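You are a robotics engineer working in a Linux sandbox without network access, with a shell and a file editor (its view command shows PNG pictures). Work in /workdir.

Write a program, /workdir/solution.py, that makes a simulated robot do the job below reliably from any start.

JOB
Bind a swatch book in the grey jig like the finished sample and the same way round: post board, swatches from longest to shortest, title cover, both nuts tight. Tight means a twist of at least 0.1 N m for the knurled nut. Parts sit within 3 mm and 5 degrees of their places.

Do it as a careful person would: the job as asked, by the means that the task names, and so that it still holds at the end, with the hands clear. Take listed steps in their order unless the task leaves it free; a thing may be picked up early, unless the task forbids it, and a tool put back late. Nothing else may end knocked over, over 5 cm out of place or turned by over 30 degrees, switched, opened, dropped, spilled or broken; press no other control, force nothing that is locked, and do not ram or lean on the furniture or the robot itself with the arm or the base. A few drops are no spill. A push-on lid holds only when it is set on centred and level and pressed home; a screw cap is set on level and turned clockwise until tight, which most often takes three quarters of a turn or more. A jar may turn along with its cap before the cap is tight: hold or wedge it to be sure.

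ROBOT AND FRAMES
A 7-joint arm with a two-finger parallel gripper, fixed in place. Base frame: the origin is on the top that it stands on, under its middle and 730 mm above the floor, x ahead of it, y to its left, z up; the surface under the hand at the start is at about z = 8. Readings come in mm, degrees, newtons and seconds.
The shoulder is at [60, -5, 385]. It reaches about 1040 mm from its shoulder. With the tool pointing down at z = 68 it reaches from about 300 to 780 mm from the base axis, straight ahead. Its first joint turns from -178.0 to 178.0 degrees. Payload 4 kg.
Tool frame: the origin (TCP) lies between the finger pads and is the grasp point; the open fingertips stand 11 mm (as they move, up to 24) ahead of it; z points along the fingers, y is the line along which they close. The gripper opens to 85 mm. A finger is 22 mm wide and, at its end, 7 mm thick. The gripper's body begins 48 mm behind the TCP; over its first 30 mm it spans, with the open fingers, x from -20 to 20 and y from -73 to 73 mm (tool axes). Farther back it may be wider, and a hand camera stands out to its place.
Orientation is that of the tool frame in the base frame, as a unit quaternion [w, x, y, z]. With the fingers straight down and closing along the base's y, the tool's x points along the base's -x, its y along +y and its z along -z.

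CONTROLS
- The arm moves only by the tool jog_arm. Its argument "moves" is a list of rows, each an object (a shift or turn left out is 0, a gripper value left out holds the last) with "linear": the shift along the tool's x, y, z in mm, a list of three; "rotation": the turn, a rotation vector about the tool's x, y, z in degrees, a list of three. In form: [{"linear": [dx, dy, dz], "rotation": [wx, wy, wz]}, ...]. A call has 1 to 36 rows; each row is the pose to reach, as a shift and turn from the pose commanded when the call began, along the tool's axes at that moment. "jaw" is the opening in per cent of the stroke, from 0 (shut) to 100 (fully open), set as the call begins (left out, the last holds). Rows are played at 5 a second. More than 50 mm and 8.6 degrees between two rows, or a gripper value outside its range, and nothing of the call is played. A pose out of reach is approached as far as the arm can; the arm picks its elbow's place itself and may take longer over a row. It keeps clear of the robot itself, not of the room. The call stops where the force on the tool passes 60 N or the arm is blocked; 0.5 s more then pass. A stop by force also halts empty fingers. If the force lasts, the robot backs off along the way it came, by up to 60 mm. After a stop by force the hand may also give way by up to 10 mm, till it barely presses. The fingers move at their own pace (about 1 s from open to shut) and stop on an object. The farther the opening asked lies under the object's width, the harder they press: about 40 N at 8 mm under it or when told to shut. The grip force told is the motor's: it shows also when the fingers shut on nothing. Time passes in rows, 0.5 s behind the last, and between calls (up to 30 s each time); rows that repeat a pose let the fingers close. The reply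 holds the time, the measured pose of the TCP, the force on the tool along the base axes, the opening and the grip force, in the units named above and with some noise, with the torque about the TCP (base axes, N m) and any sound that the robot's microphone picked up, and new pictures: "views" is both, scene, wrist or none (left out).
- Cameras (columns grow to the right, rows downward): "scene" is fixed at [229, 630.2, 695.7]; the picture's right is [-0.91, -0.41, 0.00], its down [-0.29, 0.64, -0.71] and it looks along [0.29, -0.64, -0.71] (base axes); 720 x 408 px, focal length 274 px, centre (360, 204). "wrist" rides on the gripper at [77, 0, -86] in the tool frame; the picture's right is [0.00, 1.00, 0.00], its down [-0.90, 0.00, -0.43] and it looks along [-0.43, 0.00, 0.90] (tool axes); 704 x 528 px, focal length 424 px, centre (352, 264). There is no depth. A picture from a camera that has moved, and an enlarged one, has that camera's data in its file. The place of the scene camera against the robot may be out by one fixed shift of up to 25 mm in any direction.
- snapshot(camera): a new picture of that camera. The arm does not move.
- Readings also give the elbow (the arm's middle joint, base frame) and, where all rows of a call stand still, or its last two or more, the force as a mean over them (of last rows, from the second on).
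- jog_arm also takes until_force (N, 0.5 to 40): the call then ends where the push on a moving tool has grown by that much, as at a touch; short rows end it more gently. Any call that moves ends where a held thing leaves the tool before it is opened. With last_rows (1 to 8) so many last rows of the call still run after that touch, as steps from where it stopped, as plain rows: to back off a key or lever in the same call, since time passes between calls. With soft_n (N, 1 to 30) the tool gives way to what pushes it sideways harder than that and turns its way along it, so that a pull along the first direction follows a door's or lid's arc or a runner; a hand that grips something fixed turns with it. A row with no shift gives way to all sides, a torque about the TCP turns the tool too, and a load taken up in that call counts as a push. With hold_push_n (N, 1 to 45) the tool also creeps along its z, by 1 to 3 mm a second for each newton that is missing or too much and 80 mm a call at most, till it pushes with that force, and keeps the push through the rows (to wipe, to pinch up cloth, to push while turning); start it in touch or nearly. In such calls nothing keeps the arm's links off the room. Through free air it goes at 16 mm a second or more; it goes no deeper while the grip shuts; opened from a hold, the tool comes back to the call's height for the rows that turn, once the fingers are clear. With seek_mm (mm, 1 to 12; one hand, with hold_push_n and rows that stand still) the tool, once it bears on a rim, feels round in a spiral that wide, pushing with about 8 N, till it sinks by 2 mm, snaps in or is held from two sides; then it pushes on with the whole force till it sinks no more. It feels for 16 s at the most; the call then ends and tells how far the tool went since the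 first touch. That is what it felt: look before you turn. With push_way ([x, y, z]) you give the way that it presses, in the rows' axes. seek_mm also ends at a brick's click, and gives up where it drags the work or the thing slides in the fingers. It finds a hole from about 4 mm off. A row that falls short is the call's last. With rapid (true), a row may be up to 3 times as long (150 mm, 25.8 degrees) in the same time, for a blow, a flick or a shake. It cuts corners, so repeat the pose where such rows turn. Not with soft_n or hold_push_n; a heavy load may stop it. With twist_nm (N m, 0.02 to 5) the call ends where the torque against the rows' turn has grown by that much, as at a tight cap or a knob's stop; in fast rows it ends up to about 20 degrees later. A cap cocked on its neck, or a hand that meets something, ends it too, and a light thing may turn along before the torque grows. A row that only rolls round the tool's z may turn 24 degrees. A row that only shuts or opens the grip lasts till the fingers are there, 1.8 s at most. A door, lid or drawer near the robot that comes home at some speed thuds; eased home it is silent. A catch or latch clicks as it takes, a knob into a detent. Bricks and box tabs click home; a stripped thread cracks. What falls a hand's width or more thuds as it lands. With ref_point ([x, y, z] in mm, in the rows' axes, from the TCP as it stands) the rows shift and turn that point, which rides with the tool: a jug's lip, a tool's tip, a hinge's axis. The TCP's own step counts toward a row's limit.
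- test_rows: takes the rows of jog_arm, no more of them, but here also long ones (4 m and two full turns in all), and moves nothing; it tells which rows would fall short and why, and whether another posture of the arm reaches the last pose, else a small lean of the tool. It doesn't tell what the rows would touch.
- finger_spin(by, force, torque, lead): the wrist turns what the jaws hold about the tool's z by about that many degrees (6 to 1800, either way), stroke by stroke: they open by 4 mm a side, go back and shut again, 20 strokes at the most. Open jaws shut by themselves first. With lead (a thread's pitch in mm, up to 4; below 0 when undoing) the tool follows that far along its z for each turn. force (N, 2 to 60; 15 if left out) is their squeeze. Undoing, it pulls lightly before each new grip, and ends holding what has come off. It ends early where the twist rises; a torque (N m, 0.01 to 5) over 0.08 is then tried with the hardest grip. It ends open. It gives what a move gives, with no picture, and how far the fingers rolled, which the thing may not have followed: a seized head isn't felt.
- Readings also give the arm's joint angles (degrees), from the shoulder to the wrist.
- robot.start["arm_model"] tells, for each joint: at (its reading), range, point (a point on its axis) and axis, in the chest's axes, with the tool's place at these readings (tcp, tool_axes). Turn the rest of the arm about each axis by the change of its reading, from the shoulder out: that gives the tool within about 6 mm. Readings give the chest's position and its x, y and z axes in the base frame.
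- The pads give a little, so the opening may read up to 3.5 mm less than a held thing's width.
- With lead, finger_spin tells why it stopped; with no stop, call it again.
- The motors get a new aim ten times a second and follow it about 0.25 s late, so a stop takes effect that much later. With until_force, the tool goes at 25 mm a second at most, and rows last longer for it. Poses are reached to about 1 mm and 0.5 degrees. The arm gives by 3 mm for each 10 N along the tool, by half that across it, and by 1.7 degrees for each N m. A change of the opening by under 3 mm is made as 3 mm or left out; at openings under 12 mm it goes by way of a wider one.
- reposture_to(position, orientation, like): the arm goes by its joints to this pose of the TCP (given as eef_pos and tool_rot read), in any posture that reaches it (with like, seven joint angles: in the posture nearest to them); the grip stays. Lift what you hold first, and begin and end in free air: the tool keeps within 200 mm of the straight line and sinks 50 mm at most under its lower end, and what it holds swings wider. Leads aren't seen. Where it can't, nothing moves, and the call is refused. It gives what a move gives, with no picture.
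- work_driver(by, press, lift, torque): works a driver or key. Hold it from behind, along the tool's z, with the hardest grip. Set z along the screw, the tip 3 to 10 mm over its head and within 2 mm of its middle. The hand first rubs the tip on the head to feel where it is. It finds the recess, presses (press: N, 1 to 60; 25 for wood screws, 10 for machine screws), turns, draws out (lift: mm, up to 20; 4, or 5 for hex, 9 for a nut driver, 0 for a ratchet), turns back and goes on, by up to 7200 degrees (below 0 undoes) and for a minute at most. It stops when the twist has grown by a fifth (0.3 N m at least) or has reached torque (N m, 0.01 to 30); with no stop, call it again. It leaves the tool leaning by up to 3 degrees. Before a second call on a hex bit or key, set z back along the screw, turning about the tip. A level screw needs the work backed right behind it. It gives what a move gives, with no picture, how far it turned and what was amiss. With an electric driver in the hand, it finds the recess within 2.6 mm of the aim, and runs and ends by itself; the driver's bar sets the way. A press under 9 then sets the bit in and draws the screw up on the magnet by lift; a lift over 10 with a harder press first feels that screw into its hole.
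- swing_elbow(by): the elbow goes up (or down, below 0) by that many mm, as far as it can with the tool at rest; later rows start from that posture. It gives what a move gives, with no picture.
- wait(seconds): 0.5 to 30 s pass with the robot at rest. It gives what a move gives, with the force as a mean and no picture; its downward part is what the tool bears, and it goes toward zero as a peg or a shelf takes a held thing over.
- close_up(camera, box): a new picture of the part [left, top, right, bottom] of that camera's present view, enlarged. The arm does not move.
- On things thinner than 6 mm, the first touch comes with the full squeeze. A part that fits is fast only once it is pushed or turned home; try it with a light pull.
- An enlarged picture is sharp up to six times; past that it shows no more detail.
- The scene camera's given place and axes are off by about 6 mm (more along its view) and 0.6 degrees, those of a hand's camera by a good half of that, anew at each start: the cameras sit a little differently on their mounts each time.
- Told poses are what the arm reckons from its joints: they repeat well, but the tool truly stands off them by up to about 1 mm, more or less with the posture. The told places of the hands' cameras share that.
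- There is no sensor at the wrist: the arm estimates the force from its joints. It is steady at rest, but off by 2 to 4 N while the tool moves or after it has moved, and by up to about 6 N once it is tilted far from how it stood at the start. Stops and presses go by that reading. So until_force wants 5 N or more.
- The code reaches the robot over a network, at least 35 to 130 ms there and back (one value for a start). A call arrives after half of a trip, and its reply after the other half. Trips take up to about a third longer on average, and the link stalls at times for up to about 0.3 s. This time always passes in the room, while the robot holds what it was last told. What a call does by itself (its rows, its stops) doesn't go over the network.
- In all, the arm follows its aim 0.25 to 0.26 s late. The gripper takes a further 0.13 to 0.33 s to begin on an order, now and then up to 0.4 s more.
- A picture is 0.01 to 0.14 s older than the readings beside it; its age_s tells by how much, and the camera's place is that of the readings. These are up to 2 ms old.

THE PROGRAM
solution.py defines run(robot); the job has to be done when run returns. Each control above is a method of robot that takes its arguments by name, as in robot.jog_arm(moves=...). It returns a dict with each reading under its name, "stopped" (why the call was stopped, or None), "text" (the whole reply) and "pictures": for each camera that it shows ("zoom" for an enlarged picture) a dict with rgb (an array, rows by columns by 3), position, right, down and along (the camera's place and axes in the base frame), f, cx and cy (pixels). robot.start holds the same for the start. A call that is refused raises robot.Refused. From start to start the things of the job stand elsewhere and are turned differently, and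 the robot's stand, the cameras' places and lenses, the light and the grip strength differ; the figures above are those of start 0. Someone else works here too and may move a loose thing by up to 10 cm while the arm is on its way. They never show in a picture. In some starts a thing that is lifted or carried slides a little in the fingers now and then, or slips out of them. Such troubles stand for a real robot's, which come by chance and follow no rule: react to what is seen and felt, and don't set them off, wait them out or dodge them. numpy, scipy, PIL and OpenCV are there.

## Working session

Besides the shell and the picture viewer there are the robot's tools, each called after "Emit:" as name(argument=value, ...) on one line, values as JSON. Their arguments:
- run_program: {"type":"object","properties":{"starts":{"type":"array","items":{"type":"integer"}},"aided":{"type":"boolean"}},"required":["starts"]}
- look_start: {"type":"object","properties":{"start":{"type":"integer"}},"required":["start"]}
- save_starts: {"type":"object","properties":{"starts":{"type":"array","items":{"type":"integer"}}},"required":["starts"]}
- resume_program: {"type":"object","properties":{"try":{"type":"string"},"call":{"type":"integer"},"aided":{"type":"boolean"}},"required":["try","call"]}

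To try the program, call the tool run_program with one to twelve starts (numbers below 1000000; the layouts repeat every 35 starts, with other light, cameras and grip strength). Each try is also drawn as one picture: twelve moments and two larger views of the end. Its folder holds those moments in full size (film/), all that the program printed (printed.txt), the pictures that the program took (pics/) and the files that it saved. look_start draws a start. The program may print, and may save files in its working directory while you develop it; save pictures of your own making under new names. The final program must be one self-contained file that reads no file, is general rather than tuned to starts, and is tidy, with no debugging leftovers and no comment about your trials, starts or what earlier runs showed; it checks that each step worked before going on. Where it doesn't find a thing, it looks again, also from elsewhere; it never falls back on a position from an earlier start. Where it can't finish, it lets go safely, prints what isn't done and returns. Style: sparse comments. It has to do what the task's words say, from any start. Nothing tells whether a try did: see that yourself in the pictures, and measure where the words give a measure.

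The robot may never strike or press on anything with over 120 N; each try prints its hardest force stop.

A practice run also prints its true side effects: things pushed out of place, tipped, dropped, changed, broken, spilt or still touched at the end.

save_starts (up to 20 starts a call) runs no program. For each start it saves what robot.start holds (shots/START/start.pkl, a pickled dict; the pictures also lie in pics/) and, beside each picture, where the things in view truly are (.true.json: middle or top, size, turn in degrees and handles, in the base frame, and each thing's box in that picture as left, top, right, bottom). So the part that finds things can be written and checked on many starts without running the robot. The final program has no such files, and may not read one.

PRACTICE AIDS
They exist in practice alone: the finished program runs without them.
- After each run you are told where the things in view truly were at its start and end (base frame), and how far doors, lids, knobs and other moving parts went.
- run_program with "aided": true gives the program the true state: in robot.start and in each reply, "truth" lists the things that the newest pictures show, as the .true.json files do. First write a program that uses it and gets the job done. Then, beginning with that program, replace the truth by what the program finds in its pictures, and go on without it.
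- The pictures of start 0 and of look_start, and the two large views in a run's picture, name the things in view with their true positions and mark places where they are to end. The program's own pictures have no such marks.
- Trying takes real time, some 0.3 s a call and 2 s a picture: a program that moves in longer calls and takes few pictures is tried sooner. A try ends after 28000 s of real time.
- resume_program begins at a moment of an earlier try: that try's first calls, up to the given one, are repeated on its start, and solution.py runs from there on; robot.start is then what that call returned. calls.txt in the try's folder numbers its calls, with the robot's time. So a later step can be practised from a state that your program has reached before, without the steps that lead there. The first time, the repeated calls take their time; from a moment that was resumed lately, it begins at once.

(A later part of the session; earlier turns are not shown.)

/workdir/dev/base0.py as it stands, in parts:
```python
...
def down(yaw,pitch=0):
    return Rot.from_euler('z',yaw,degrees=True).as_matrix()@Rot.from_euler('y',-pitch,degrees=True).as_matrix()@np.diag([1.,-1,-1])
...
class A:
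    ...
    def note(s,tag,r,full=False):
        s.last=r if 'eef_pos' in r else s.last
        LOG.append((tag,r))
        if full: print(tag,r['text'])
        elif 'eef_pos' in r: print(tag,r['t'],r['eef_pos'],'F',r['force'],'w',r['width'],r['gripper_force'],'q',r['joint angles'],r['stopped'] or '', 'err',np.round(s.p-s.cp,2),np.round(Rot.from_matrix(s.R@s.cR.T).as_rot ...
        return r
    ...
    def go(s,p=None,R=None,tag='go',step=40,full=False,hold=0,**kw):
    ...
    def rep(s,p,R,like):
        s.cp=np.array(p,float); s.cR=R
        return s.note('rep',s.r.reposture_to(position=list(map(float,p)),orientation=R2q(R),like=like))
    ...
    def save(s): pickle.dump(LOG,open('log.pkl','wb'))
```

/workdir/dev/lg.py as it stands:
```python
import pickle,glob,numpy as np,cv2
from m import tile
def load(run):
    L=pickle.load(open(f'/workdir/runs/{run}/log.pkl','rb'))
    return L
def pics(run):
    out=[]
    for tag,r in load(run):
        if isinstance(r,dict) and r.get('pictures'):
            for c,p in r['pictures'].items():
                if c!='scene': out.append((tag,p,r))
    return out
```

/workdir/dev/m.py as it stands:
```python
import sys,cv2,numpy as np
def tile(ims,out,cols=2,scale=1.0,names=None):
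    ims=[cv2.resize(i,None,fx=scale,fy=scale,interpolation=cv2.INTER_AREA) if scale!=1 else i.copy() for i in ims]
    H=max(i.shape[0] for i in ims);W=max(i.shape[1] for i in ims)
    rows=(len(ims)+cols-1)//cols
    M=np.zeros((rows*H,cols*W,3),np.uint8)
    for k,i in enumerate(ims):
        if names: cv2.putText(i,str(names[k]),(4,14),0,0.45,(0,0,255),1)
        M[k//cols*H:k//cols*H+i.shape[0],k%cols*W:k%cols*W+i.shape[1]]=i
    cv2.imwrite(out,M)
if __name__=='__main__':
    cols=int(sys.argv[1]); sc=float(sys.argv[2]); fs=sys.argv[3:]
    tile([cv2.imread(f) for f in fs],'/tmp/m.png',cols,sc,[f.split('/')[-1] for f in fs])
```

View /tmp/m.png

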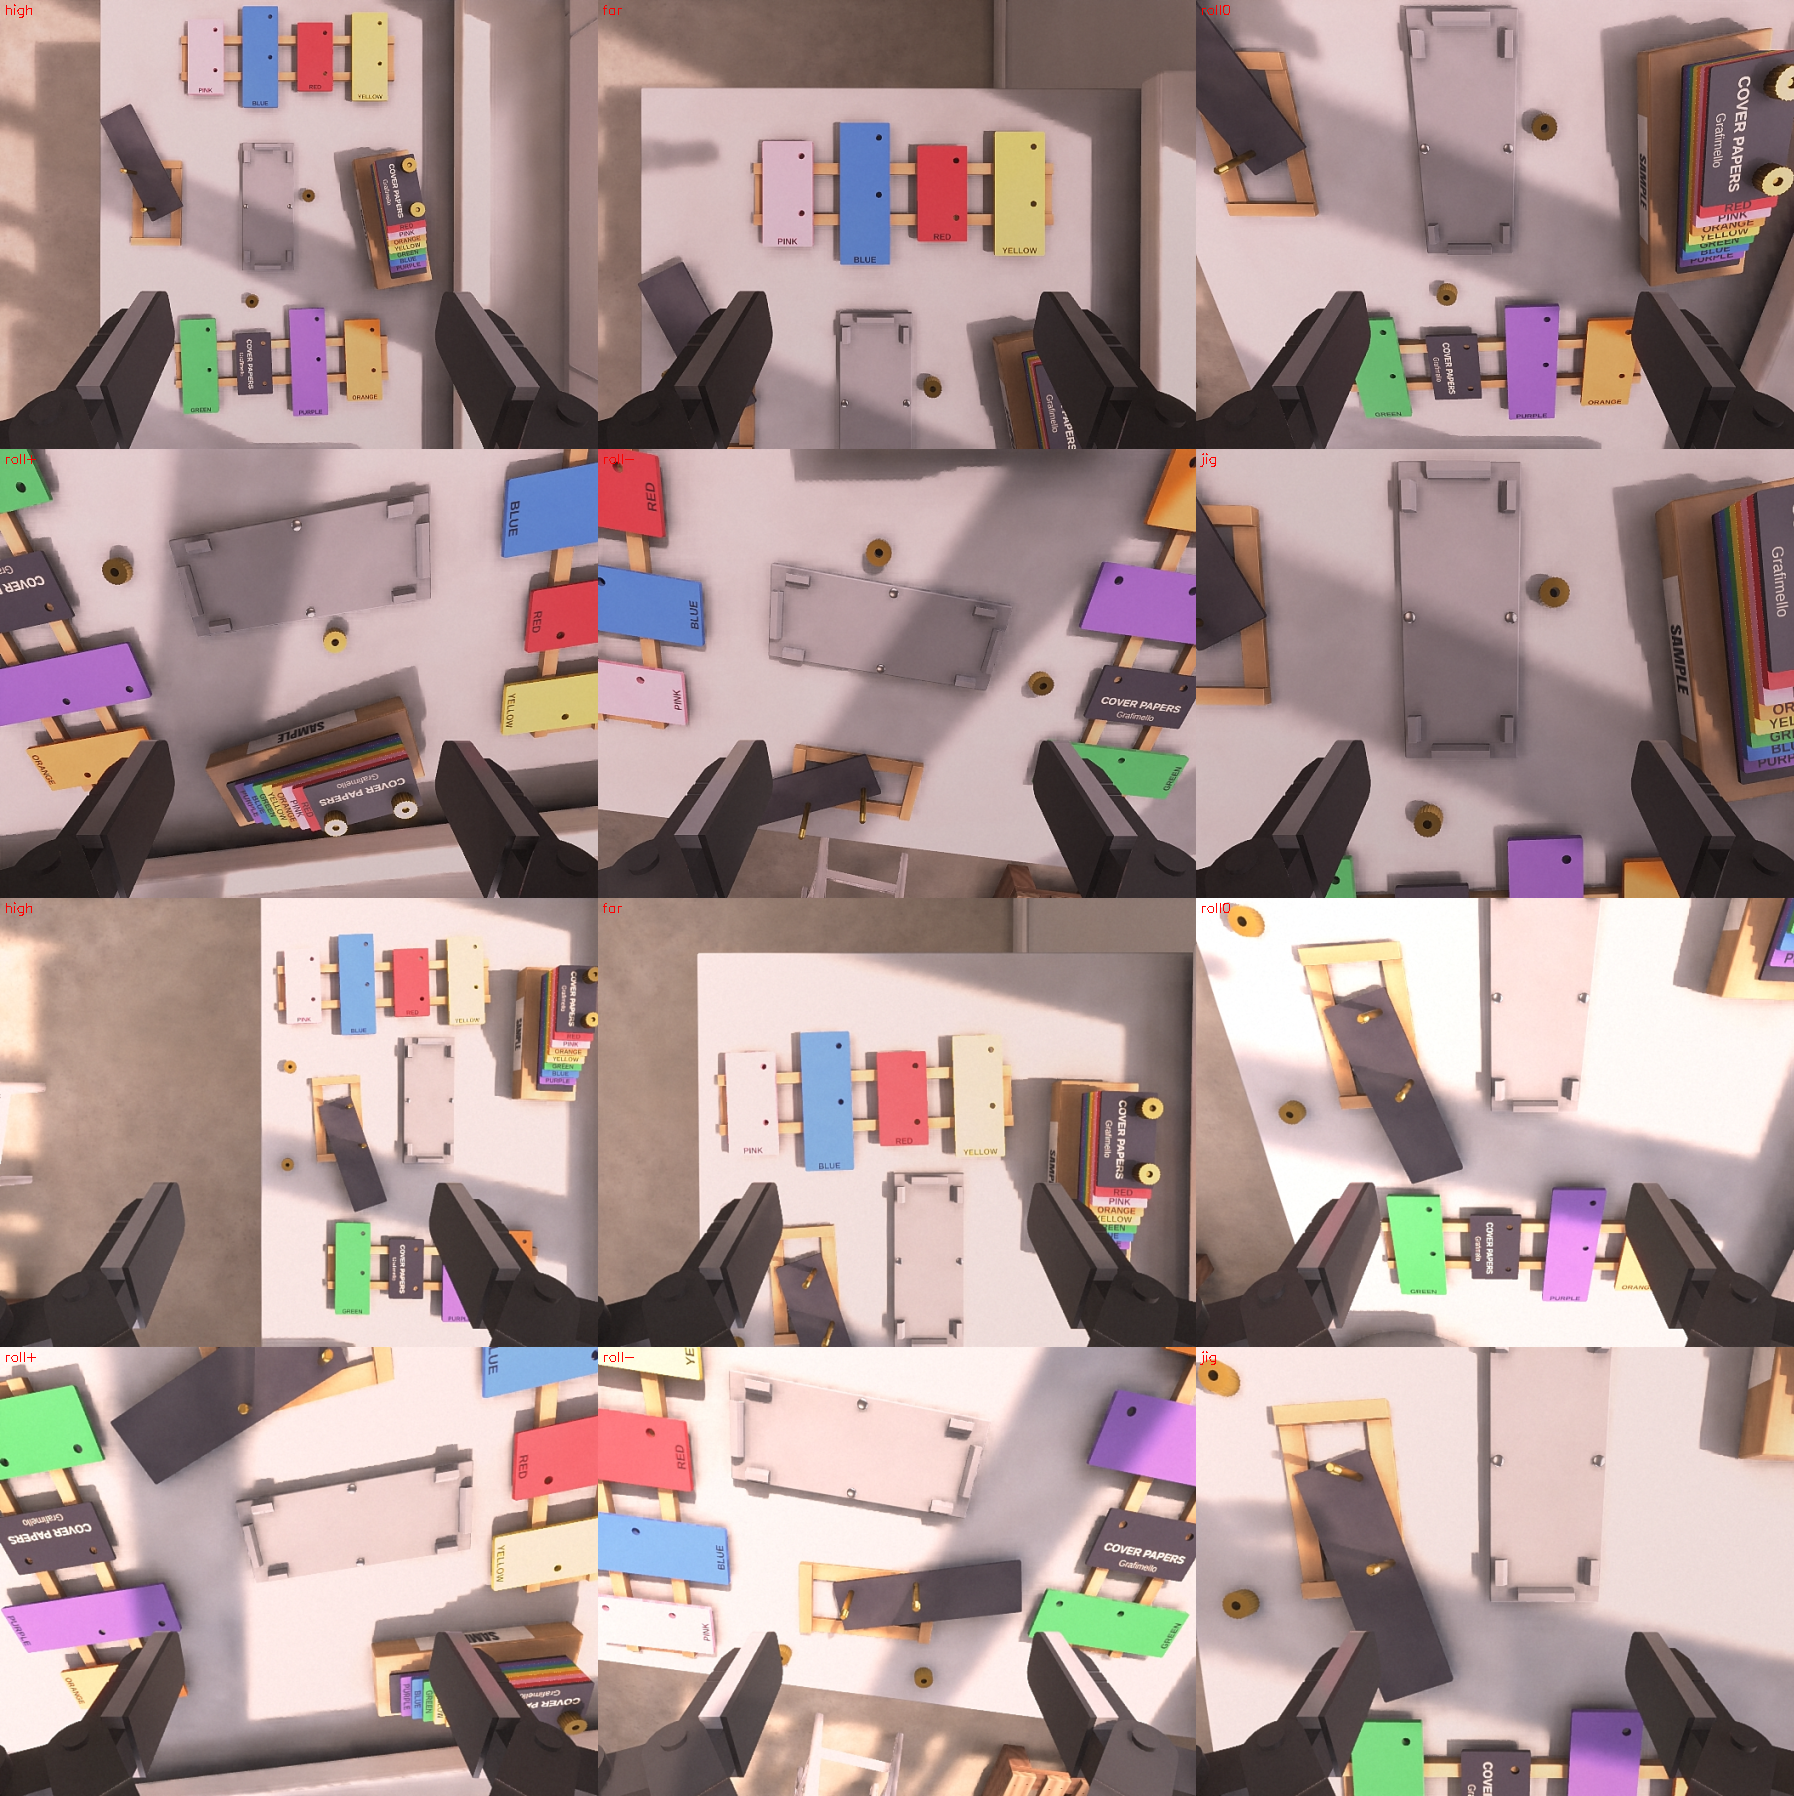

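```bash
cd /workdir; sed -i "s/        if full: print(tag,r\['text'\])/        if full: print(tag,r['text'],file=OUT,flush=True)/; s/as_rotvec(degrees=True),2))$/as_rotvec(degrees=True),2),file=OUT,flush=True)/; s/^LOG=\[\]/LOG=[];OUT=open('out.txt','w')/" dev/base0.py
cat dev/base0.py > solution.py; cat >> solution.py <<'E'
def zoom(a,r,pt,half,tag):
    c=r['pictures']['wrist']; d=np.array(pt)-c['position']; z=d@c['along']
    u=c['cx']+c['f']*(d@c['right'])/z; v=c['cy']+c['f']*(d@c['down'])/z
    u=min(max(u,half),704-half); v=min(max(v,half*.75),528-half*.75)
    a.note(tag,a.r.close_up(camera='wrist',box=[int(u-half),int(v-half*.75),int(u+half),int(v+half*.75)]))
def run(robot):
    a=A(robot)
    a.go([480,60,330])
    a.rep([480,60,330],down(0),[-10,25,0,90,0,60,-10])
    a.go([470,130,460],down(0,25),tag='high',hold=3,views='wrist')
    for y in (0,45,90,-45,-90):
        a.go([525,140,280],down(y,0),tag='roll%d'%y,hold=3,views='wrist')
    r=a.go([525,140,140],down(0,15),tag='jig',hold=3,views='wrist')
    zoom(a,r,[625,140,8],80,'jigfar'); zoom(a,r,[455,140,8],80,'jignear'); zoom(a,r,[510,80,8],60,'nuttop')
    r=a.go([560,140,70],down(0,-25),tag='jigobl',hold=3,views='wrist')
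    zoom(a,r,[455,140,8],90,'jigobl1'); zoom(a,r,[510,80,8],60,'nutobl')
    r=a.go([540,170,70],down(80,-20),tag='jigside',hold=3,views='wrist')
    zoom(a,r,[455,140,8],110,'jigside1'); zoom(a,r,[510,95,8],70,'nutside')
    a.go([540,170,130],down(0,0))
    r=a.go([560,240,85],down(-90,-25),tag='bside',hold=3,views='wrist')
    zoom(a,r,[578,253,35],70,'post1'); zoom(a,r,[514,270,35],70,'post2')
    r=a.go([520,285,120],down(-15,15),tag='btop',hold=3,views='wrist')
    zoom(a,r,[578,253,35],60,'posttop')
    r=a.go([610,270,85],down(-15,-20),tag='bend',hold=3,views='wrist')
    zoom(a,r,[578,253,35],70,'postend')
    a.go([700,171,120],down(0,20),tag='blue',hold=3,views='wrist')
    a.go([700,50,120],down(0,20),tag='red',hold=3,views='wrist')
    r=a.go([720,171,60],down(60,0),tag='blueside',hold=3,views='wrist')
    zoom(a,r,[790,160,10],70,'bluecorner')
    a.go([500,150,200],down(0,0))
    r=a.go([345,191,110],down(0,5),tag='cover',hold=3,views='wrist')
    a.go([450,150,130],down(0,0))
    r=a.go([500,30,170],down(80,0),tag='sample1',hold=3,views='wrist')
    r=a.go([520,-30,200],down(0,15),tag='sample2',hold=3,views='wrist')
    r=a.go([700,-20,260],down(0,15),tag='sill',hold=3,views='wrist')
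    for j in (100,80,64,40,24):
        a.go([600,250,200],down(0,0),jaw=j,hold=8,tag='jaw%d'%j,views='both')
    a.save()
E
```

```text
(no output)
```

Emit:
run_program(starts=[4], aided=true)

```text
start 4: the program ran to its end; ended at 89 s after 41 calls; force stops 0; side effects: none; picture: runs/008_start4/film.png
truly, at the start (base frame, mm): post board middle [512.0, 288.0, 31.0], turned 165.0 degrees; paper swatch middle [331.0, 107.0, 10.0], turned -178.0 degrees; paper swatch middle [728.0, 171.0, 10.0], turned 180.0 degrees; paper swatch middle [326.0, 275.0, 10.0], turned -178.0 degrees; paper swatch middle [728.0, 3.0, 10.0], turned 180.0 degrees; paper swatch middle [333.0, 23.0, 10.0], turned -178.0 degrees; paper swatch middle [729.0, 255.0, 10.0], turned 180.0 degrees; paper swatch middle [728.0, 87.0, 10.0], turned 180.0 degrees; title cover middle [328.0, 191.0, 10.0], turned -178.0 degrees; knurled nut middle [835.0, 192.0, 6.0], turned 52.0 degrees; knurled nut middle [510.0, 80.0, 6.0], turned 122.0 degrees; slat rest middle [512.0, 288.0, 4.0], turned 165.0 degrees; slat rest middle [329.0, 149.0, 4.0], turned -178.0 degrees
truly, at the end (base frame, mm): post board middle [512.0, 288.0, 31.0], turned 165.0 degrees; paper swatch middle [331.0, 107.0, 10.0], turned -178.0 degrees; paper swatch middle [728.0, 171.0, 10.0], turned 180.0 degrees; paper swatch middle [326.0, 275.0, 10.0], turned -178.0 degrees; paper swatch middle [728.0, 3.0, 10.0], turned 180.0 degrees; paper swatch middle [333.0, 23.0, 10.0], turned -178.0 degrees; paper swatch middle [729.0, 255.0, 10.0], turned 180.0 degrees; paper swatch middle [728.0, 87.0, 10.0], turned 180.0 degrees; title cover middle [328.0, 191.0, 10.0], turned -178.0 degrees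; knurled nut middle [835.0, 192.0, 6.0], turned 52.0 degrees; knurled nut middle [510.0, 80.0, 6.0], turned 122.0 degrees; slat rest middle [512.0, 288.0, 4.0], turned 165.0 degrees; slat rest middle [728.0, 129.0, 4.0], turned 180.0 degrees; slat rest middle [329.0, 149.0, 4.0], turned -178.0 degrees; finished sample middle [522.0, -43.0, 37.0], turned -175.0 degrees
truly, parts that move: second left window sash turns from 0 (shut) to 80 (open) degrees: 0 at the start, 0 to 0 on the way, 0 at the end
```

```bash
cd /workdir/dev; ls ../runs | tail -1; python3 -c "
from lg import *
ims=[];n=[]
for tag,p,r in pics('008_start4'):
    if tag in 'jigfar nuttop jigobl1 nutobl jigside1 nutside post2 posttop postend bluecorner sample1 jaw64'.split():
        ims.append(p['rgb'][:,:,::-1]);n.append(tag)
tile(ims,'/tmp/m.png',3,0.85,n)
"
```

```text
008_start4
```

View /tmp/m.png

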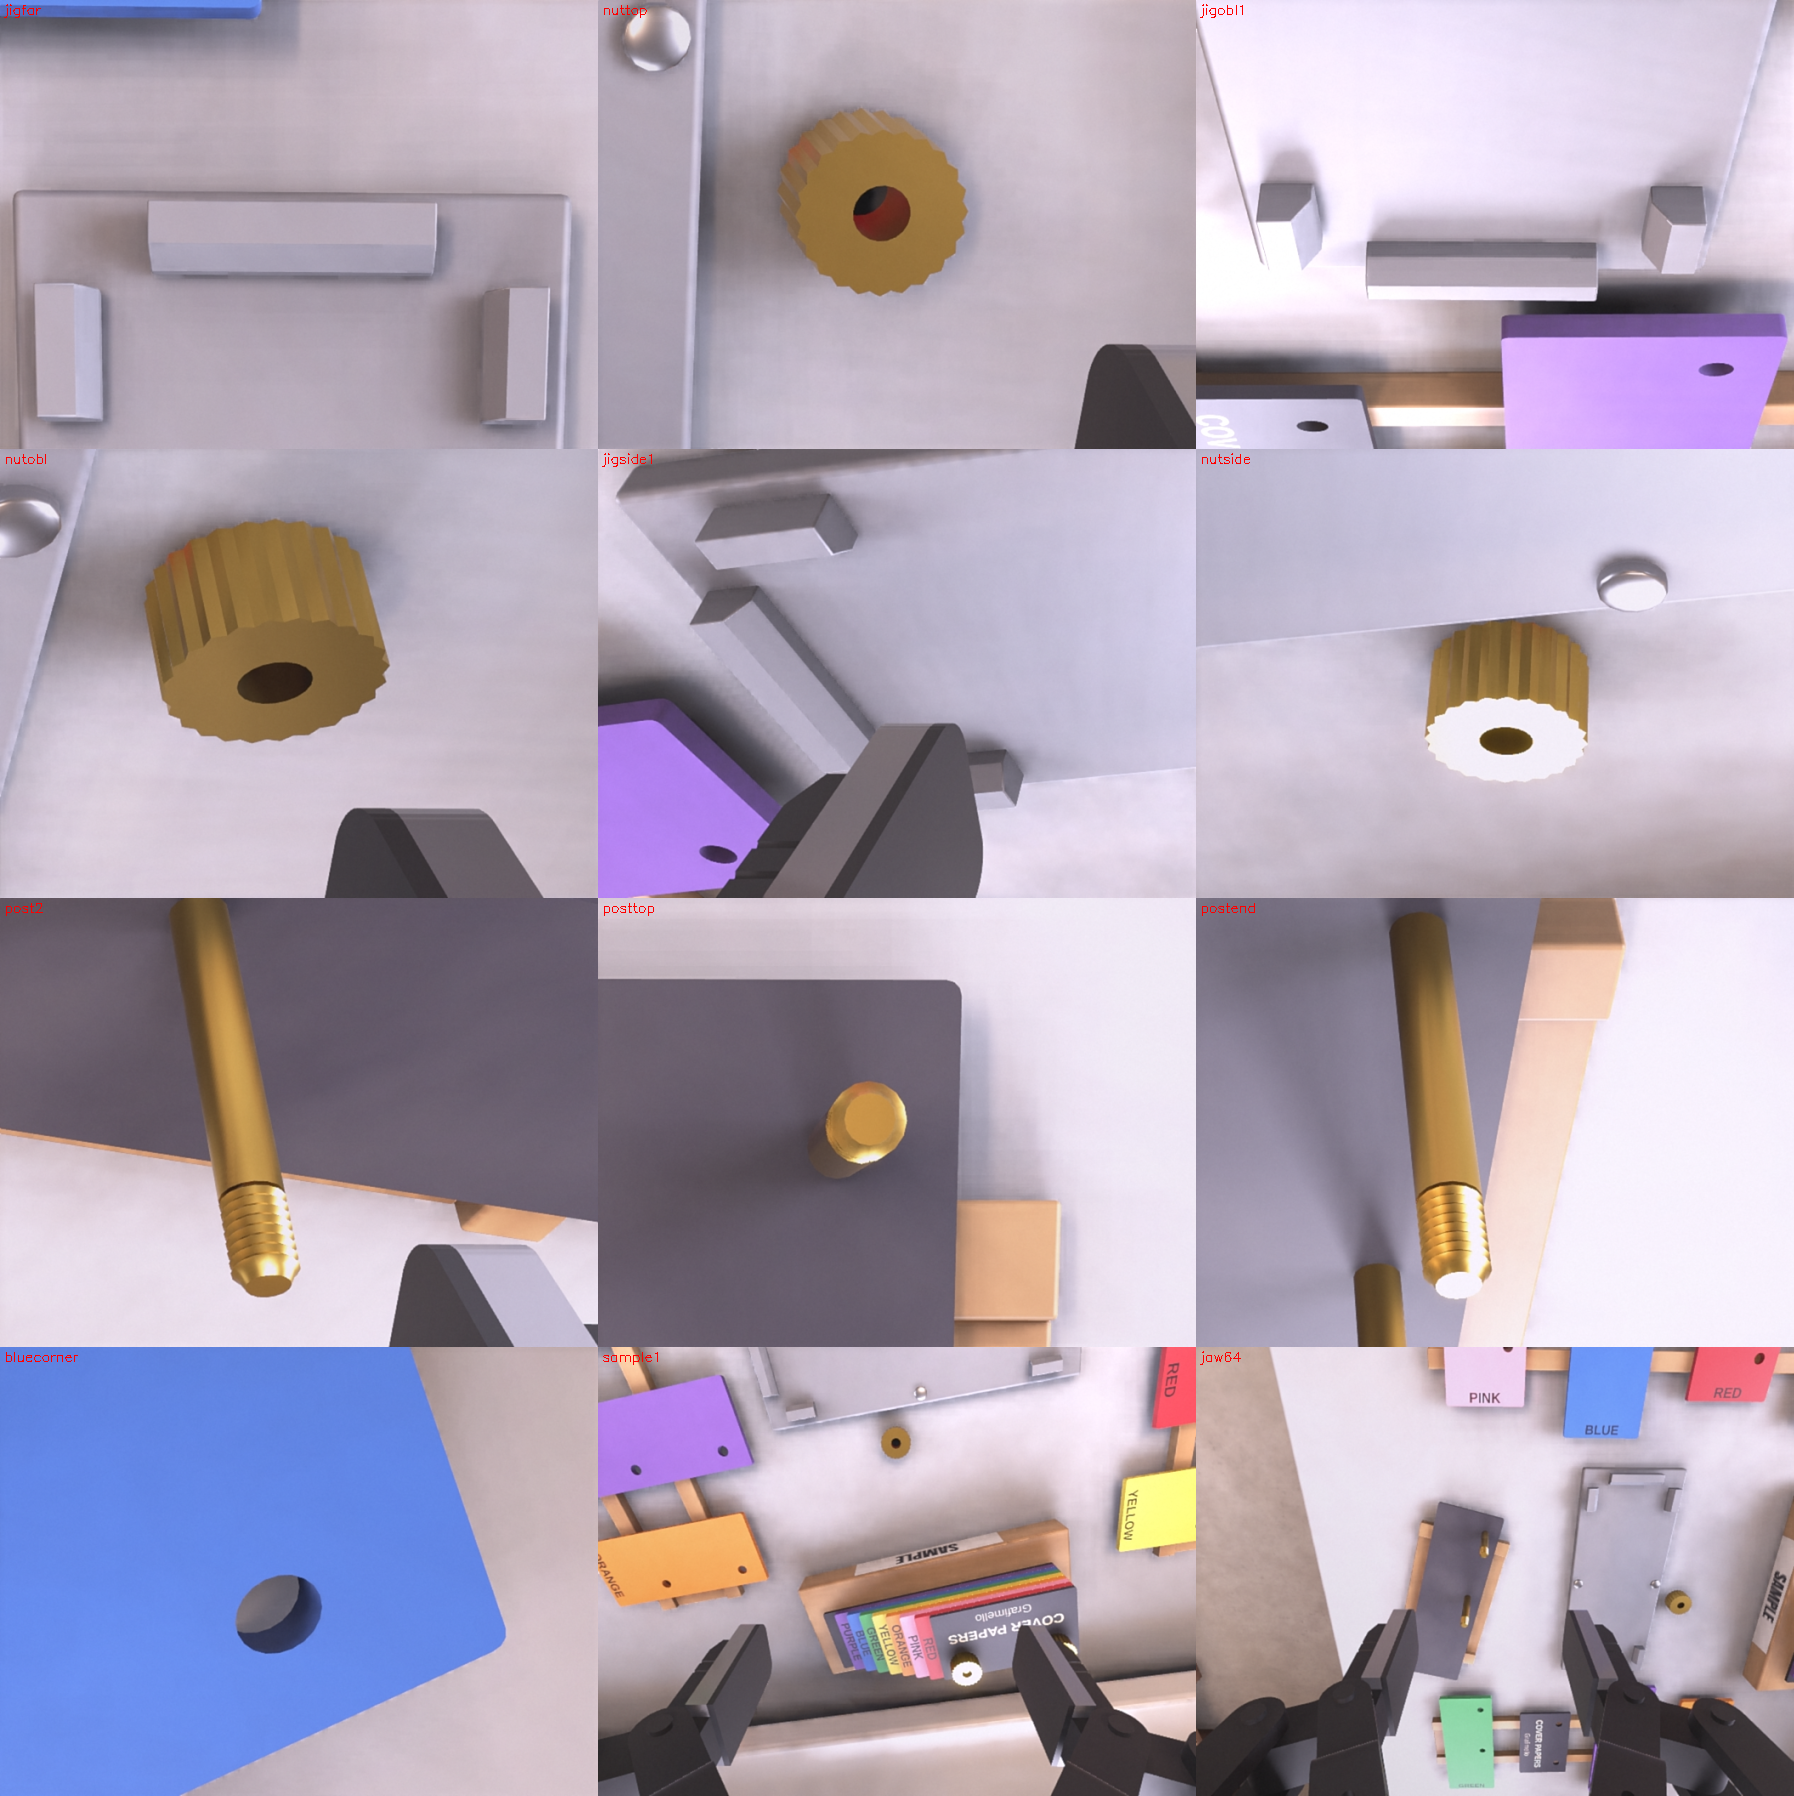

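```bash
cd /workdir/dev; cat > geo0.py <<'E'
import numpy as np, cv2
from scipy.spatial.transform import Rotation as Rot
from scipy.optimize import least_squares
from lg import *
def pose(p=(0,0,0),R=None):
    T=np.eye(4); T[:3,3]=p
    if R is not None: T[:3,:3]=R
    return T
def ex(v): return pose(v[:3],Rot.from_rotvec(v[3:],degrees=True).as_matrix())
def ap(T,P): return P@T[:3,:3].T+T[:3,3]
class V:
    def __init__(s,p,tag=''):
        s.tag=tag; s.rgb=p['rgb']; x=p['rgb'].astype(np.float32)
        s.img=np.dstack([x.mean(2),x[...,0]-x[...,1],(x[...,0]+x[...,1])/2-x[...,2]])
        R=np.column_stack([p['right'],p['down'],p['along']]); u,_,vt=np.linalg.svd(R)
        s.told=pose(p['position'],u@vt); s.f=p['f']; s.c=np.array([p['cx'],p['cy']])-0.5
    def proj(s,P,M):
        X=ap(np.linalg.inv(s.told@M),P); return X[:,:2]/X[:,2:]*s.f+s.c
def seg(a,b,n):
    a=np.array(a,float);b=np.array(b,float);t=(np.arange(n)+.5)/n
    return a+(b-a)*t[:,None],np.tile((b-a)/np.linalg.norm(b-a),(n,1))
def circ(c,r,n):
    t=np.arange(n)*2*np.pi/n
    return np.array(c)+r*np.c_[np.cos(t),np.sin(t),0*t],np.c_[-np.sin(t),np.cos(t),0*t]
def plate(L,T,W,hx,hs,hy,hr,holes=True):
    P=[];D=[];N=[];K=[]
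    a,b=47,47-L; w=W/2; e=3
    for (p,q,n,m) in [((a,-w+e),(a,w-e),(1,0,0),12),((b,-w+e),(b,w-e),(-1,0,0),12),((a-e,w),(b+e,w),(0,1,0),24),((a-e,-w),(b+e,-w),(0,-1,0),24)]:
        for z,k in((T,0),(0,1)):
            x,d=seg((*p,z),(*q,z),m);P.append(x);D.append(d);N.append(np.tile(n,(m,1)));K+=[k]*m
    if holes:
      for x0 in (47-hx,47-hx-hs):
        x,d=circ((x0,-hy,T),hr,12);P.append(x);D.append(d);N.append(0*x);K+=[2]*12
    return np.vstack(P),np.vstack(D),np.vstack(N),np.array(K)
def peaks(v,u,n,reach):
    s=np.arange(-reach-1,reach+1.01,.25); t=np.c_[-n[:,1],n[:,0]]
    pr=0
    for k in(-1,0,1):
        q=(u[:,None]+s[None,:,None]*n[:,None]+k*t[:,None]).astype(np.float32)
        pr=pr+cv2.remap(v.img,q[...,0],q[...,1],cv2.INTER_CUBIC)/3
    g=np.linalg.norm(pr[:,4:]-pr[:,:-4],axis=2); s=s[2:-2]
    i=np.argmax(g[:,1:-1]*np.exp(-s[1:-1]**2/(2*reach**2)*1.5)*((g[:,1:-1]>=g[:,2:])&(g[:,1:-1]>=g[:,:-2])),1)+1
    r=np.arange(len(u)); a,b,c=g[r,i-1],g[r,i],g[r,i+1]
    return s[i]+.25*np.clip(.5*(a-c)/np.minimum(a-2*b+c,-1e-6),-1,1),b
def fingers(v,u):
    q=(u-v.c)/v.f*424+[352,264]
    return (q[:,1]>310)&(abs(q[:,0]-352)>120)
if __name__=='__main__':
    vs=[V(p,t) for t,p,r in pics('008_start4') if not t.startswith('jaw')]
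    use=[v for v in vs if v.f<500]
    tr=[(331,107,-178,164),(728,171,180,154),(326,275,-178,144),(728,3,180,134),(333,23,-178,124),(729,255,180,114),(728,87,180,104),(328,191,-178,94),(512,288,165,174)]
    X0=[pose((x,y,8),Rot.from_euler('z',yw+180,degrees=True).as_matrix())@pose((L/2-47,0,0)) for x,y,yw,L in tr]
    def model(k,d):
        L=tr[k][3]
        return plate(L+d[0],d[1] if k<7 else d[7] if k==7 else d[8],d[2],d[3],d[4],d[5],d[6],k<8)
    x=np.r_[np.zeros(6),[0,4.5,54,14,66,16,3.5,3,3],np.zeros(54)]
    for reach in (12,8,5,3,2,1.5,1.5):
        M=ex(x[:6]); obs=[]
        for k in range(9):
            P,D,N,K=model(k,x[6:15]); X=X0[k]@ex(x[15+6*k:21+6*k])
            for v in use:
                c=ap(np.linalg.inv(X),(v.told@M)[None,:3,3])[0]
                if (ap(np.linalg.inv(v.told@M),X[None,:3,3])[0,2])<60: continue
                ray=c-P; dist=np.linalg.norm(ray,axis=1); fr=(ray*N).sum(1)/dist
                wid=fr*4*v.f/dist
                ok=np.where(K==1,wid>.3,np.where(K==0,(wid<.3)|((wid>3.5)&(reach<3)),reach<4))
                u=v.proj(ap(X,P),M); t=v.proj(ap(X,P+D*.1),M)-u; t/=np.linalg.norm(t,axis=1)[:,None]; n=np.c_[-t[:,1],t[:,0]]
                ok&=(u[:,0]>8)&(u[:,0]<696)&(u[:,1]>8)&(u[:,1]<520)&~fingers(v,u)
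                if ok.sum()<10: continue
                s,g=peaks(v,u[ok],n[ok],reach); idx=np.where(ok)[0][g>8]
                obs.append((k,v,idx,(u[ok]+n[ok]*s[:,None])[g>8],n[ok][g>8],K[idx]))
        def res(x):
            M=ex(x[:6]); Ps=[ap(X0[k]@ex(x[15+6*k:21+6*k]),model(k,x[6:15])[0]) for k in range(9)]
            r=[((v.proj(Ps[k][i],M)-u)*n).sum(1) for k,v,i,u,n,_ in obs]
            pr=x[15:].reshape(9,6)[:,2:5].ravel()*(10 if reach>2 else 3)
            return np.concatenate(r+[pr,(x[6:15]-[0,4.5,54,14,66,16,3.5,3,3])*(30 if reach>3 else .3)])
        o=least_squares(res,x,loss='cauchy',f_scale=reach/4,max_nfev=8); x=o.x
        print(reach,len(o.fun),np.median(abs(o.fun)).round(3),x[:6].round(2),x[6:15].round(2))
    print(x[15:].reshape(9,6).round(2))
    r=res(x); j=0; pv={}
    for k,v,i,u,n,K in obs: pv.setdefault(v.tag,[]).append(r[j:j+len(i)]); j+=len(i)
    print({t:round(float(np.median(abs(np.concatenate(q)))),2) for t,q in pv.items()})
    np.savez('cal4.npz',M=ex(x[:6]),X=np.array([X0[k]@ex(x[15+6*k:21+6*k]) for k in range(9)]))
E
time python3 geo0.py
```

```text
12 4403 0.417 [ 0.84  0.78 -2.58 -0.25  0.44 -0.37] [2.00e-02 2.90e+00 5.39e+01 1.40e+01 6.60e+01 1.60e+01 3.50e+00 2.61e+00
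 3.46e+00]
8 4506 0.268 [ 0.84  1.36 -3.79 -0.25  0.44 -0.32] [1.000e-02 2.100e+00 5.406e+01 1.400e+01 6.600e+01 1.600e+01 3.500e+00
 2.990e+00 2.870e+00]
5 4506 0.241 [ 0.86  1.48 -3.91 -0.24  0.44 -0.32] [2.000e-02 1.910e+00 5.413e+01 1.400e+01 6.600e+01 1.600e+01 3.500e+00
 2.990e+00 2.610e+00]
3 5604 0.244 [ 0.9   1.48 -3.79 -0.23  0.43 -0.33] [ 0.12  1.54 54.2  15.69 62.34 14.87  2.75  2.72  2.4 ]
2 5932 0.235 [ 0.94  1.33 -3.65 -0.24  0.43 -0.33] [ 0.22  0.55 54.25 15.98 62.1  14.95  3.11  2.58  2.84]
1.5 5892 0.212 [ 0.95  1.26 -3.58 -0.25  0.43 -0.33] [ 0.17  0.31 54.25 16.08 62.03 15.01  3.14  2.6   2.85]
1.5 5886 0.207 [ 0.95  1.24 -3.56 -0.25  0.43 -0.34] [ 0.16  0.23 54.26 16.13 61.99 15.03  3.14  2.61  2.85]
[[-0.18 -0.68  4.05  0.18 -0.11 -0.4 ]
 [ 0.82 -0.57  3.49 -0.05  0.11 -0.22]
 [ 0.2  -0.88  3.74  0.11 -0.23 -0.38]
 [-0.02 -0.61  4.13 -0.3  -0.1  -0.21]
 [ 0.08 -0.53  3.93  0.03  0.02 -0.5 ]
 [-0.02 -0.64  1.84  5.13 -0.27 -0.28]
 [ 0.41 -0.68  3.49 -0.07  0.04 -0.2 ]
 [ 0.58 -0.6  -0.06 -0.4  -0.04 -0.43]
 [ 0.05 -0.12 -0.32 -0.5  -0.22  0.11]]
{'high': 0.22, 'roll0': 0.17, 'roll45': 0.21, 'roll90': 0.2, 'roll-45': 0.19, 'roll-90': 0.21, 'jig': 0.15, 'jigobl': 0.18, 'cover': 0.26, 'sample1': 0.22, 'jigside': 0.42, 'blue': 0.17, 'red': 0.25, 'blueside': 0.2, 'sample2': 0.2, 'sill': 0.25, 'btop': 0.2, 'bend': 0.39, 'bside': 0.22}
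real	0m12.597s
user	0m17.419s
sys	0m0.196s
```

```bash
cd /workdir/dev; sed -i 's/\[0,4.5,54,14,66,16,3.5,3,3\]/[0,4.5,54,16,62,15,3.2,3,3]/g; s/x=np.r_\[np.zeros(6),/x=np.r_[[.95,1.24,-3.56,-.25,.43,-.34],/; s/for reach in (12,8,5,3,2,1.5,1.5)/for reach in (3.5,3.1,2,1.5,1.5,1)/; s/(30 if reach>3 else .3)/(300 if reach>3 else .3)/; s/(10 if reach>2 else 3)/(30 if reach>2 else 10)/' geo0.py; python3 - <<'E'
import re
s=open('/workdir/dev/geo0.py').read()
s=s.replace("import numpy as np, cv2","import numpy as np, cv2\nnp.set_printoptions(suppress=True,linewidth=160)")
open('/workdir/dev/geo0.py','w').write(s)
E
python3 geo0.py
```

```text
3.5 5832 0.245 [ 0.89  1.59 -4.02 -0.22  0.44 -0.35] [-0.    4.5  54.   16.   62.   15.    3.14  3.    3.  ]
3.1 5846 0.241 [ 0.89  1.56 -4.01 -0.22  0.44 -0.35] [-0.    4.5  54.   16.   62.   15.    3.18  3.    3.  ]
2 5982 0.21 [ 0.94  1.36 -3.69 -0.24  0.43 -0.34] [ 0.04  4.48 54.15 16.02 62.01 15.    3.16  2.68  2.88]
1.5 5963 0.203 [ 0.95  1.35 -3.64 -0.23  0.43 -0.34] [ 0.    4.52 54.15 16.02 62.   15.01  3.16  2.67  2.91]
1.5 5958 0.204 [ 0.95  1.35 -3.63 -0.23  0.43 -0.34] [ 0.    4.52 54.15 16.02 62.   15.01  3.16  2.67  2.9 ]
1 5956 0.199 [ 0.96  1.36 -3.62 -0.23  0.43 -0.34] [ 0.    4.53 54.15 16.02 62.   15.01  3.15  2.67  2.91]
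[[-0.27 -0.73 -0.21  0.01 -0.07 -0.39]
 [ 0.72 -0.55 -0.55  0.01  0.06 -0.2 ]
 [-0.09 -0.7  -0.71  0.01 -0.24 -0.52]
 [-0.14 -0.67  0.01 -0.68 -0.15 -0.18]
 [-0.21 -0.63 -0.44 -0.    0.   -0.44]
 [-0.03 -0.42 -0.57  0.26 -0.4  -0.28]
 [ 0.38 -0.67 -0.63 -0.24  0.05 -0.22]
 [ 0.52 -0.63 -0.02 -0.3   0.   -0.45]
 [ 0.01 -0.17 -0.23 -0.43 -0.21  0.11]]
{'high': 0.22, 'roll0': 0.17, 'roll45': 0.2, 'roll90': 0.21, 'roll-45': 0.16, 'roll-90': 0.19, 'jig': 0.16, 'jigobl': 0.16, 'cover': 0.21, 'sample1': 0.25, 'jigside': 0.14, 'blue': 0.19, 'red': 0.41, 'blueside': 0.23, 'sample2': 0.17, 'sill': 0.2, 'btop': 0.15, 'bend': 0.38, 'bside': 0.24}
```

```bash
cd /workdir/dev; cat > geo1.py <<'E'
from geo0 import *
vs=[V(p,t) for t,p,r in pics('008_start4') if not t.startswith('jaw')]
use=[v for v in vs if v.f<500]
c=np.load('cal4.npz'); M0=c['M']; X0=c['X']
Ls=[164,154,144,134,124,114,104,94,174]
obs=[]
for k in range(9):
    P,D,N,K=plate(Ls[k],4.5 if k<7 else 3,54,16,62,15,3.2,k<8); X=X0[k]
    for j,v in enumerate(use):
        c=ap(np.linalg.inv(X),(v.told@M0)[None,:3,3])[0]
        if (ap(np.linalg.inv(v.told@M0),X[None,:3,3])[0,2])<60: continue
        ray=c-P; dist=np.linalg.norm(ray,axis=1); fr=(ray*N).sum(1)/dist; wid=fr*4*v.f/dist
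        ok=np.where(K==1,wid>2.5,np.where(K==0,(wid<0)|(wid>3.5),True))
        u=v.proj(ap(X,P),M0); t=v.proj(ap(X,P+D*.1),M0)-u; t/=np.linalg.norm(t,axis=1)[:,None]; n=np.c_[-t[:,1],t[:,0]]
        ok&=(u[:,0]>8)&(u[:,0]<696)&(u[:,1]>8)&(u[:,1]<520)&~fingers(v,u)
        if ok.sum()<10: continue
        s,g=peaks(v,u[ok],n[ok],1.5); idx=np.where(ok)[0][g>8]
        obs.append((k,j,P[idx],(u[ok]+n[ok]*s[:,None])[g>8],n[ok][g>8]))
nv=len(use)
def run(wi,wv):
    def res(x):
        r=[]
        for k,j,P,u,n in obs:
            v=use[j]; Xc=ap(np.linalg.inv(v.told@M0@ex(x[:6])@ex(x[64+6*j:70+6*j]))@X0[k]@ex(x[10+6*k:16+6*k]),P)
            q=Xc[:,:2]/Xc[:,2:]; q=q*(1+x[6]/100*(q**2).sum(1)[:,None])*v.f*(1+x[7]/100)+v.c+x[8:10]
            r.append(((q-u)*n).sum(1))
        return np.concatenate(r+[x[6:10]*wi,x[10:64].reshape(9,6)[:,2:5].ravel(),(x[64:].reshape(-1,6)*[1,1,1,5,5,5]).ravel()*wv])
    x=np.zeros(64+6*nv)
    for it in range(5):
        r=res(x); J=np.array([(res(x+e*1e-4)-r)/1e-4 for e in np.eye(len(x))]).T
        w=np.ones(len(r)); n=sum(len(o[2]) for o in obs); w[:n]=1/(1+(r[:n]/.3)**2)
        x-=np.linalg.solve(J.T@(J*w[:,None]),J.T@(w*r))
    r=res(x); print(wi,wv,np.median(abs(r[:n])).round(3),x[:10].round(2)); 
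    if wv<10: print(np.c_[x[64:].reshape(-1,6).round(2)].std(0))
run(1e3,1e3);run(.01,1e3);run(1e3,1);run(.01,1)
E
python3 geo1.py
```

```text
1000.0 1000.0 0.201 [-0.02 -0.06  0.09 -0.    0.01  0.    0.    0.    0.    0.  ]
0.01 1000.0 0.193 [ 0.05 -0.06 -0.01 -0.04  0.06  0.01  0.02  0.02  0.62  0.28]
1000.0 1 0.119 [-0.51 -0.28  0.13 -0.05  0.05 -0.    0.   -0.    0.    0.  ]
[0.15032928 0.17218331 0.20306788 0.02641036 0.02855718 0.02064071]
0.01 1 0.119 [-0.37 -0.1  -0.12 -0.1   0.05 -0.01 -0.03  0.07  0.21  0.7 ]
[0.1528329  0.1340856  0.2021176  0.02316985 0.02584848 0.02221776]
```

```bash
cd /workdir/dev; cat > geo2.py <<'E'
from geo0 import *
vs={t:V(p,t) for t,p,r in pics('008_start4')}
c=np.load('cal4.npz'); M0=c['M']; X0=c['X']
names='x y yaw a b h ex et ew H hc ch sy st s0 s1'.split()
x0=np.array([535,135,0,100,39,4,88,8,20,12,8,3,28,8,65,85.])
def pts(x):
    d=dict(zip(names,x)); globals().update(d)
    A=lambda u,v:(u/.85,v/.85); B=lambda u,v:((u-1196)/.85,v/.85)
    return [('jigfar',A(149,202),(ex_+et if 0 else d['ex']+et,ew,H)),('jigfar',A(437,204),(d['ex']+et,-ew,H)),('jigfar',A(149,243),(d['ex']+ch,ew,H)),('jigfar',A(437,245),(d['ex']+ch,-ew,H)),('jigfar',A(152,272),(d['ex'],ew,hc)),('jigfar',A(434,274),(d['ex'],-ew,hc)),
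    ('jigfar',A(14,192),(a,b,h)),('jigfar',A(570,196),(a,-b,h)),
    ('jigfar',A(35,284),(s1,sy+st,H)),('jigfar',A(72,284),(s1,sy+ch,H)),('jigfar',A(37,417),(s0,sy+st,H)),('jigfar',A(74,417),(s0,sy+ch,H)),('jigfar',A(101,289),(s1,sy,hc)),('jigfar',A(103,420),(s0,sy,hc)),
    ('jigfar',A(549,288),(s1,-sy-st,H)),('jigfar',A(512,288),(s1,-sy-ch,H)),('jigfar',A(546,419),(s0,-sy-st,H)),('jigfar',A(509,419),(s0,-sy-ch,H)),
    ('jigobl1',B(1367,298),(-d['ex']-et,ew,H)),('jigobl1',B(1596,300),(-d['ex']-et,-ew,H)),('jigobl1',B(1366,284),(-d['ex']-ch,ew,H)),('jigobl1',B(1368,241),(-d['ex'],ew,h)),('jigobl1',B(1367,255),(-d['ex'],ew,hc)),
    ('jigobl1',B(1260,184),(-s0,sy+st,h)),('jigobl1',B(1312,183),(-s0,sy,h)),('jigobl1',B(1315,197),(-s0,sy,hc)),('jigobl1',B(1295,221),(-s0,sy+ch,H)),('jigobl1',B(1257,221),(-s0,sy+st,H)),
    ('jigobl1',B(1705,225),(-s0,-sy-st,H)),('jigobl1',B(1667,225),(-s0,-sy-ch,H)),('jigobl1',B(1702,187),(-s0,-sy-st,h)),('jigobl1',B(1651,187),(-s0,-sy,h)),('jigobl1',B(1693,273),(-s1,-sy-st,H)),
    ('jigside1',((696-598)/.85,(541-449)/.85),(-s1,sy+st,H)),('jigside1',((813-598)/.85,(525-449)/.85),(-s0,sy+st,H)),('jigside1',((829-598)/.85,(494-449)/.85),(-s0,sy+st,h)),('jigside1',((617-598)/.85,(497-449)/.85),(-a,b,h)),]
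def res(v):
    X=pose((v[0],v[1],0),Rot.from_euler('z',v[2],degrees=True).as_matrix())
    return np.concatenate([vs[t].proj(ap(X,np.array([P],float)),M0)[0]-u for t,u,P in pts(v)])
o=least_squares(res,x0,loss='soft_l1'); print(dict(zip(names,o.x.round(2).tolist()))); print(o.fun.round(0))
JX=pose((o.x[0],o.x[1],0),Rot.from_euler('z',o.x[2],degrees=True).as_matrix())
def tri(obs):
    return least_squares(lambda P:np.concatenate([vs[t].proj(P[None],M0)[0]-np.array(u)/.85 for t,u in obs]),[500,150,10])
for n,ob in [('nuttop',[('nuttop',(882-598,213)),('nutobl',(275,682-449)),('nutside',(1506-1196,740-449))]),('screw',[('nuttop',(657-598,38)),('nutside',(1633-1196,592-449))])]:
    o=tri(ob); print(n,o.x.round(2),o.fun.round(1),ap(np.linalg.inv(JX),o.x[None]).round(2))
o=tri([('posttop',(871-598,1118-898)),('postend',(1459-1196,1286-898))]); print(o.fun.round(1),ap(np.linalg.inv(X0[8]),o.x[None]).round(2))
for t,P,px in(('posttop',o.x,(52,80)),('nuttop',np.array([510,80,11]),(57,167))):
    v=vs[t]; z=ap(np.linalg.inv(v.told@M0),P[None])[0,2]; print(t,np.array(px)/.85*z/v.f)
v=vs['postend']
for z in (46,45,44,43,42,38,37,36,35,3): print(z,(v.proj(ap(X0[8],np.array([[31,-15,z],[34,-15,z]])),M0)*.85+[1196,898]).round(0).ravel())
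E
sed -i 's/ex_+et if 0 else //; s/d=dict(zip(names,x)); globals().update(d)/d=dict(zip(names,x)); globals().update({k:v for k,v in d.items() if k!="ex"})/' geo2.py; python3 geo2.py
```

```text
{'x': 530.05, 'y': 139.26, 'yaw': -0.16, 'a': 98.04, 'b': 39.42, 'h': 8.12, 'ex': 87.03, 'et': 8.51, 'ew': 19.9, 'H': 14.78, 'hc': 10.61, 'ch': 3.22, 'sy': 27.3, 'st': 8.52, 's0': 66.93, 's1': 84.62}
[-0. -1.  0.  0.  0. -1. -1. -0. -0.  0. -1.  1.  1.  0.  1.  2. -0. -1.  1. -0.  1. -2.  2. -1. -1.  0. -1. -1.  1.  1. -1.  0. -1.  1. -2.  1.  1. -0. -1.
 -1. -0.  1. -1. -0. -1. -1.  1. -1.  2.  1. -3.  1. -6.  0. -1. -0.  2. -1.  8. -1.  1. -1. -1. -1.  1. -0. -1.  1. -0.  3.  0.  1. -5.  6.]
nuttop [509.87  78.99  10.97] [-2.  -0.5  1.2 -1.  -1.5  1.6] [[-20.01 -60.32  10.97]]
screw [530.18 105.21   9.3 ] [ 0.1 -1.9 -1.8  0.4] [[  0.23 -34.05   9.3 ]]
[-3.6  0.3  4.  -0.1] [[ 31.18 -15.07  46.34]]
posttop [4.12303798 6.34313536]
nuttop [ 6.58904582 19.30474827]
46 [1461. 1284. 1465. 1264.]
45 [1460. 1274. 1463. 1254.]
44 [1459. 1264. 1462. 1244.]
43 [1458. 1255. 1461. 1235.]
42 [1457. 1245. 1460. 1225.]
38 [1453. 1209. 1456. 1188.]
37 [1452. 1199. 1455. 1179.]
36 [1451. 1191. 1454. 1170.]
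35 [1450. 1182. 1453. 1161.]
3 [1423.  932. 1426.  911.]
```

```bash
cd /workdir/dev; cat > col.py <<'E'
from geo0 import *
import json
data=[]
for s in range(38):
    d=pickle.load(open(f'../shots/{s}/start.pkl','rb'))
    T=json.load(open(f'../shots/{s}/pics/000_wrist.true.json'))['things']
    data.append((s,V(d['pictures']['wrist']),T))
for s in (0,3,14,25):
    L=load(f'007_start{s}'); T=[r for t,r in L if t=='truth'][0]
    for t,p,r in pics(f'007_start{s}'): data.append((s,V(p,t),T))
out={}
for s,v,T in data:
    x=v.rgb[::4,::4].reshape(-1,3).astype(float); y=x.mean(1); sat=(x.max(1)-x.min(1))/(y+1)
    m=(sat<.25)&(x.max(1)<250)&(y>np.percentile(y[x.max(1)<250],50)); wb=np.median(x[m]/y[m,None],0)
    out.setdefault('wb',[]).append([*wb,np.median(y[m])])
    for t in T:
        if 'size' not in t or t['name']=='slat rest' or 'sample' in t['name']: continue
        X=pose(t['centre'],Rot.from_euler('z',t['yaw'],degrees=True).as_matrix()); L=t['size'][0]
        P=np.array([[a*L,-b,2 if L<170 else -20] for a in(-.3,0,.3) for b in(-5,20)]) if L>30 else np.array([[6,0,5],[-6,0,5],[0,6,5],[0,-6,5.]])
        if ap(np.linalg.inv(v.told),ap(X,P))[:,2].min()<50: continue
        u=v.proj(ap(X,P),np.eye(4))
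        if (u.min()<3) or u[:,0].max()>700 or u[:,1].max()>524 or fingers(v,u).any(): continue
        c=np.median(v.rgb[u[:,1].astype(int),u[:,0].astype(int)],0)/wb
        a=c[0]-(c[1]+c[2])/2; b=(c[1]-c[2])*.866
        out.setdefault(int(L),[]).append([np.degrees(np.arctan2(b,a)),(c.max()-c.min())/c.max(),c.max()/np.median(y[m]),c.max()])
for k in out:
    a=np.array(out[k]); print(k,len(a)); print(np.percentile(a,[0,5,50,95,100],axis=0).T.round(2))
E
python3 col.py; python3 -c "
from lg import *
ims=[];n=[]
for tag,p,r in pics('008_start4'):
    if tag in 'jaw100 jaw24 sill'.split():
        ims.append(p['rgb'][:,:,::-1]);n.append(tag)
for tag,p,r in pics('007_start14'):
    if tag in 'sw114 sw134 sw94'.split():
        ims.append(p['rgb'][:,:,::-1]);n.append(tag)
tile(ims,'/tmp/m.png',3,0.85,n)
"
```

```text
wb 90
[[  0.98   1.     1.06   1.1    1.11]
 [  0.95   0.95   0.97   0.99   1.  ]
 [  0.91   0.94   0.97   1.01   1.06]
 [110.67 147.45 194.   223.28 228.  ]]
134 22
[[ 51.43  53.07  60.67  75.25  77.06]
 [  0.07   0.08   0.52   0.68   0.68]
 [  1.01   1.01   1.12   1.31   1.38]
 [176.06 188.78 225.31 236.52 238.47]]
104 25
[[ -5.38  -4.46  -3.15  -2.35  -2.26]
 [  0.5    0.52   0.67   0.71   0.72]
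 [  0.94   0.97   1.09   1.3    1.4 ]
 [168.74 179.95 212.87 236.14 240.51]]
20 84
[[ 35.06  36.75  41.12  72.35 173.16]
 [  0.03   0.07   0.56   0.64   0.66]
 [  0.44   0.52   0.81   1.2    1.27]
 [ 83.59  97.89 156.42 242.9  248.61]]
174 33
[[-125.77 -113.47  -77.17  -14.47   27.16]
 [   0.05    0.06    0.09    0.12    0.17]
 [   0.37    0.37    0.48    0.58    0.63]
 [  70.34   77.73   91.86  123.74  135.4 ]]
154 22
[[-151.31 -150.2  -140.77 -139.15 -138.1 ]
 [   0.45    0.45    0.58    0.61    0.61]
 [   0.76    1.03    1.11    1.3     1.34]
 [ 159.16  176.29  211.65  251.09  251.91]]
114 23
[[-173.18 -167.36  -49.99  -23.66  121.95]
 [   0.01    0.01    0.11    0.25    0.27]
 [   0.95    1.04    1.13    1.32    1.42]
 [ 173.18  185.25  211.49  254.13  266.63]]
144 11
[[128.34 128.52 130.49 142.53 144.94]
 [  0.47   0.48   0.51   0.54   0.54]
 [  0.95   0.96   1.09   1.39   1.42]
 [174.81 187.24 229.27 251.6  251.61]]
94 25
[[-129.8  -121.59  -86.31  -57.7   -52.73]
 [   0.07    0.08    0.1     0.15    0.23]
 [   0.39    0.41    0.47    0.64    0.69]
 [  70.08   72.27   92.36  124.81  144.8 ]]
164 19
[[-101.14  -95.12  -89.39  -75.9   -73.81]
 [   0.34    0.36    0.44    0.46    0.46]
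 [   0.92    0.96    1.05    1.42    1.48]
 [ 176.49  176.74  200.6   251.05  251.25]]
124 9
[[ 35.21  35.32  37.98  57.07  62.45]
 [  0.29   0.35   0.6    0.64   0.65]
 [  0.99   1.01   1.18   1.34   1.39]
 [176.06 179.44 224.29 240.99 242.07]]
```

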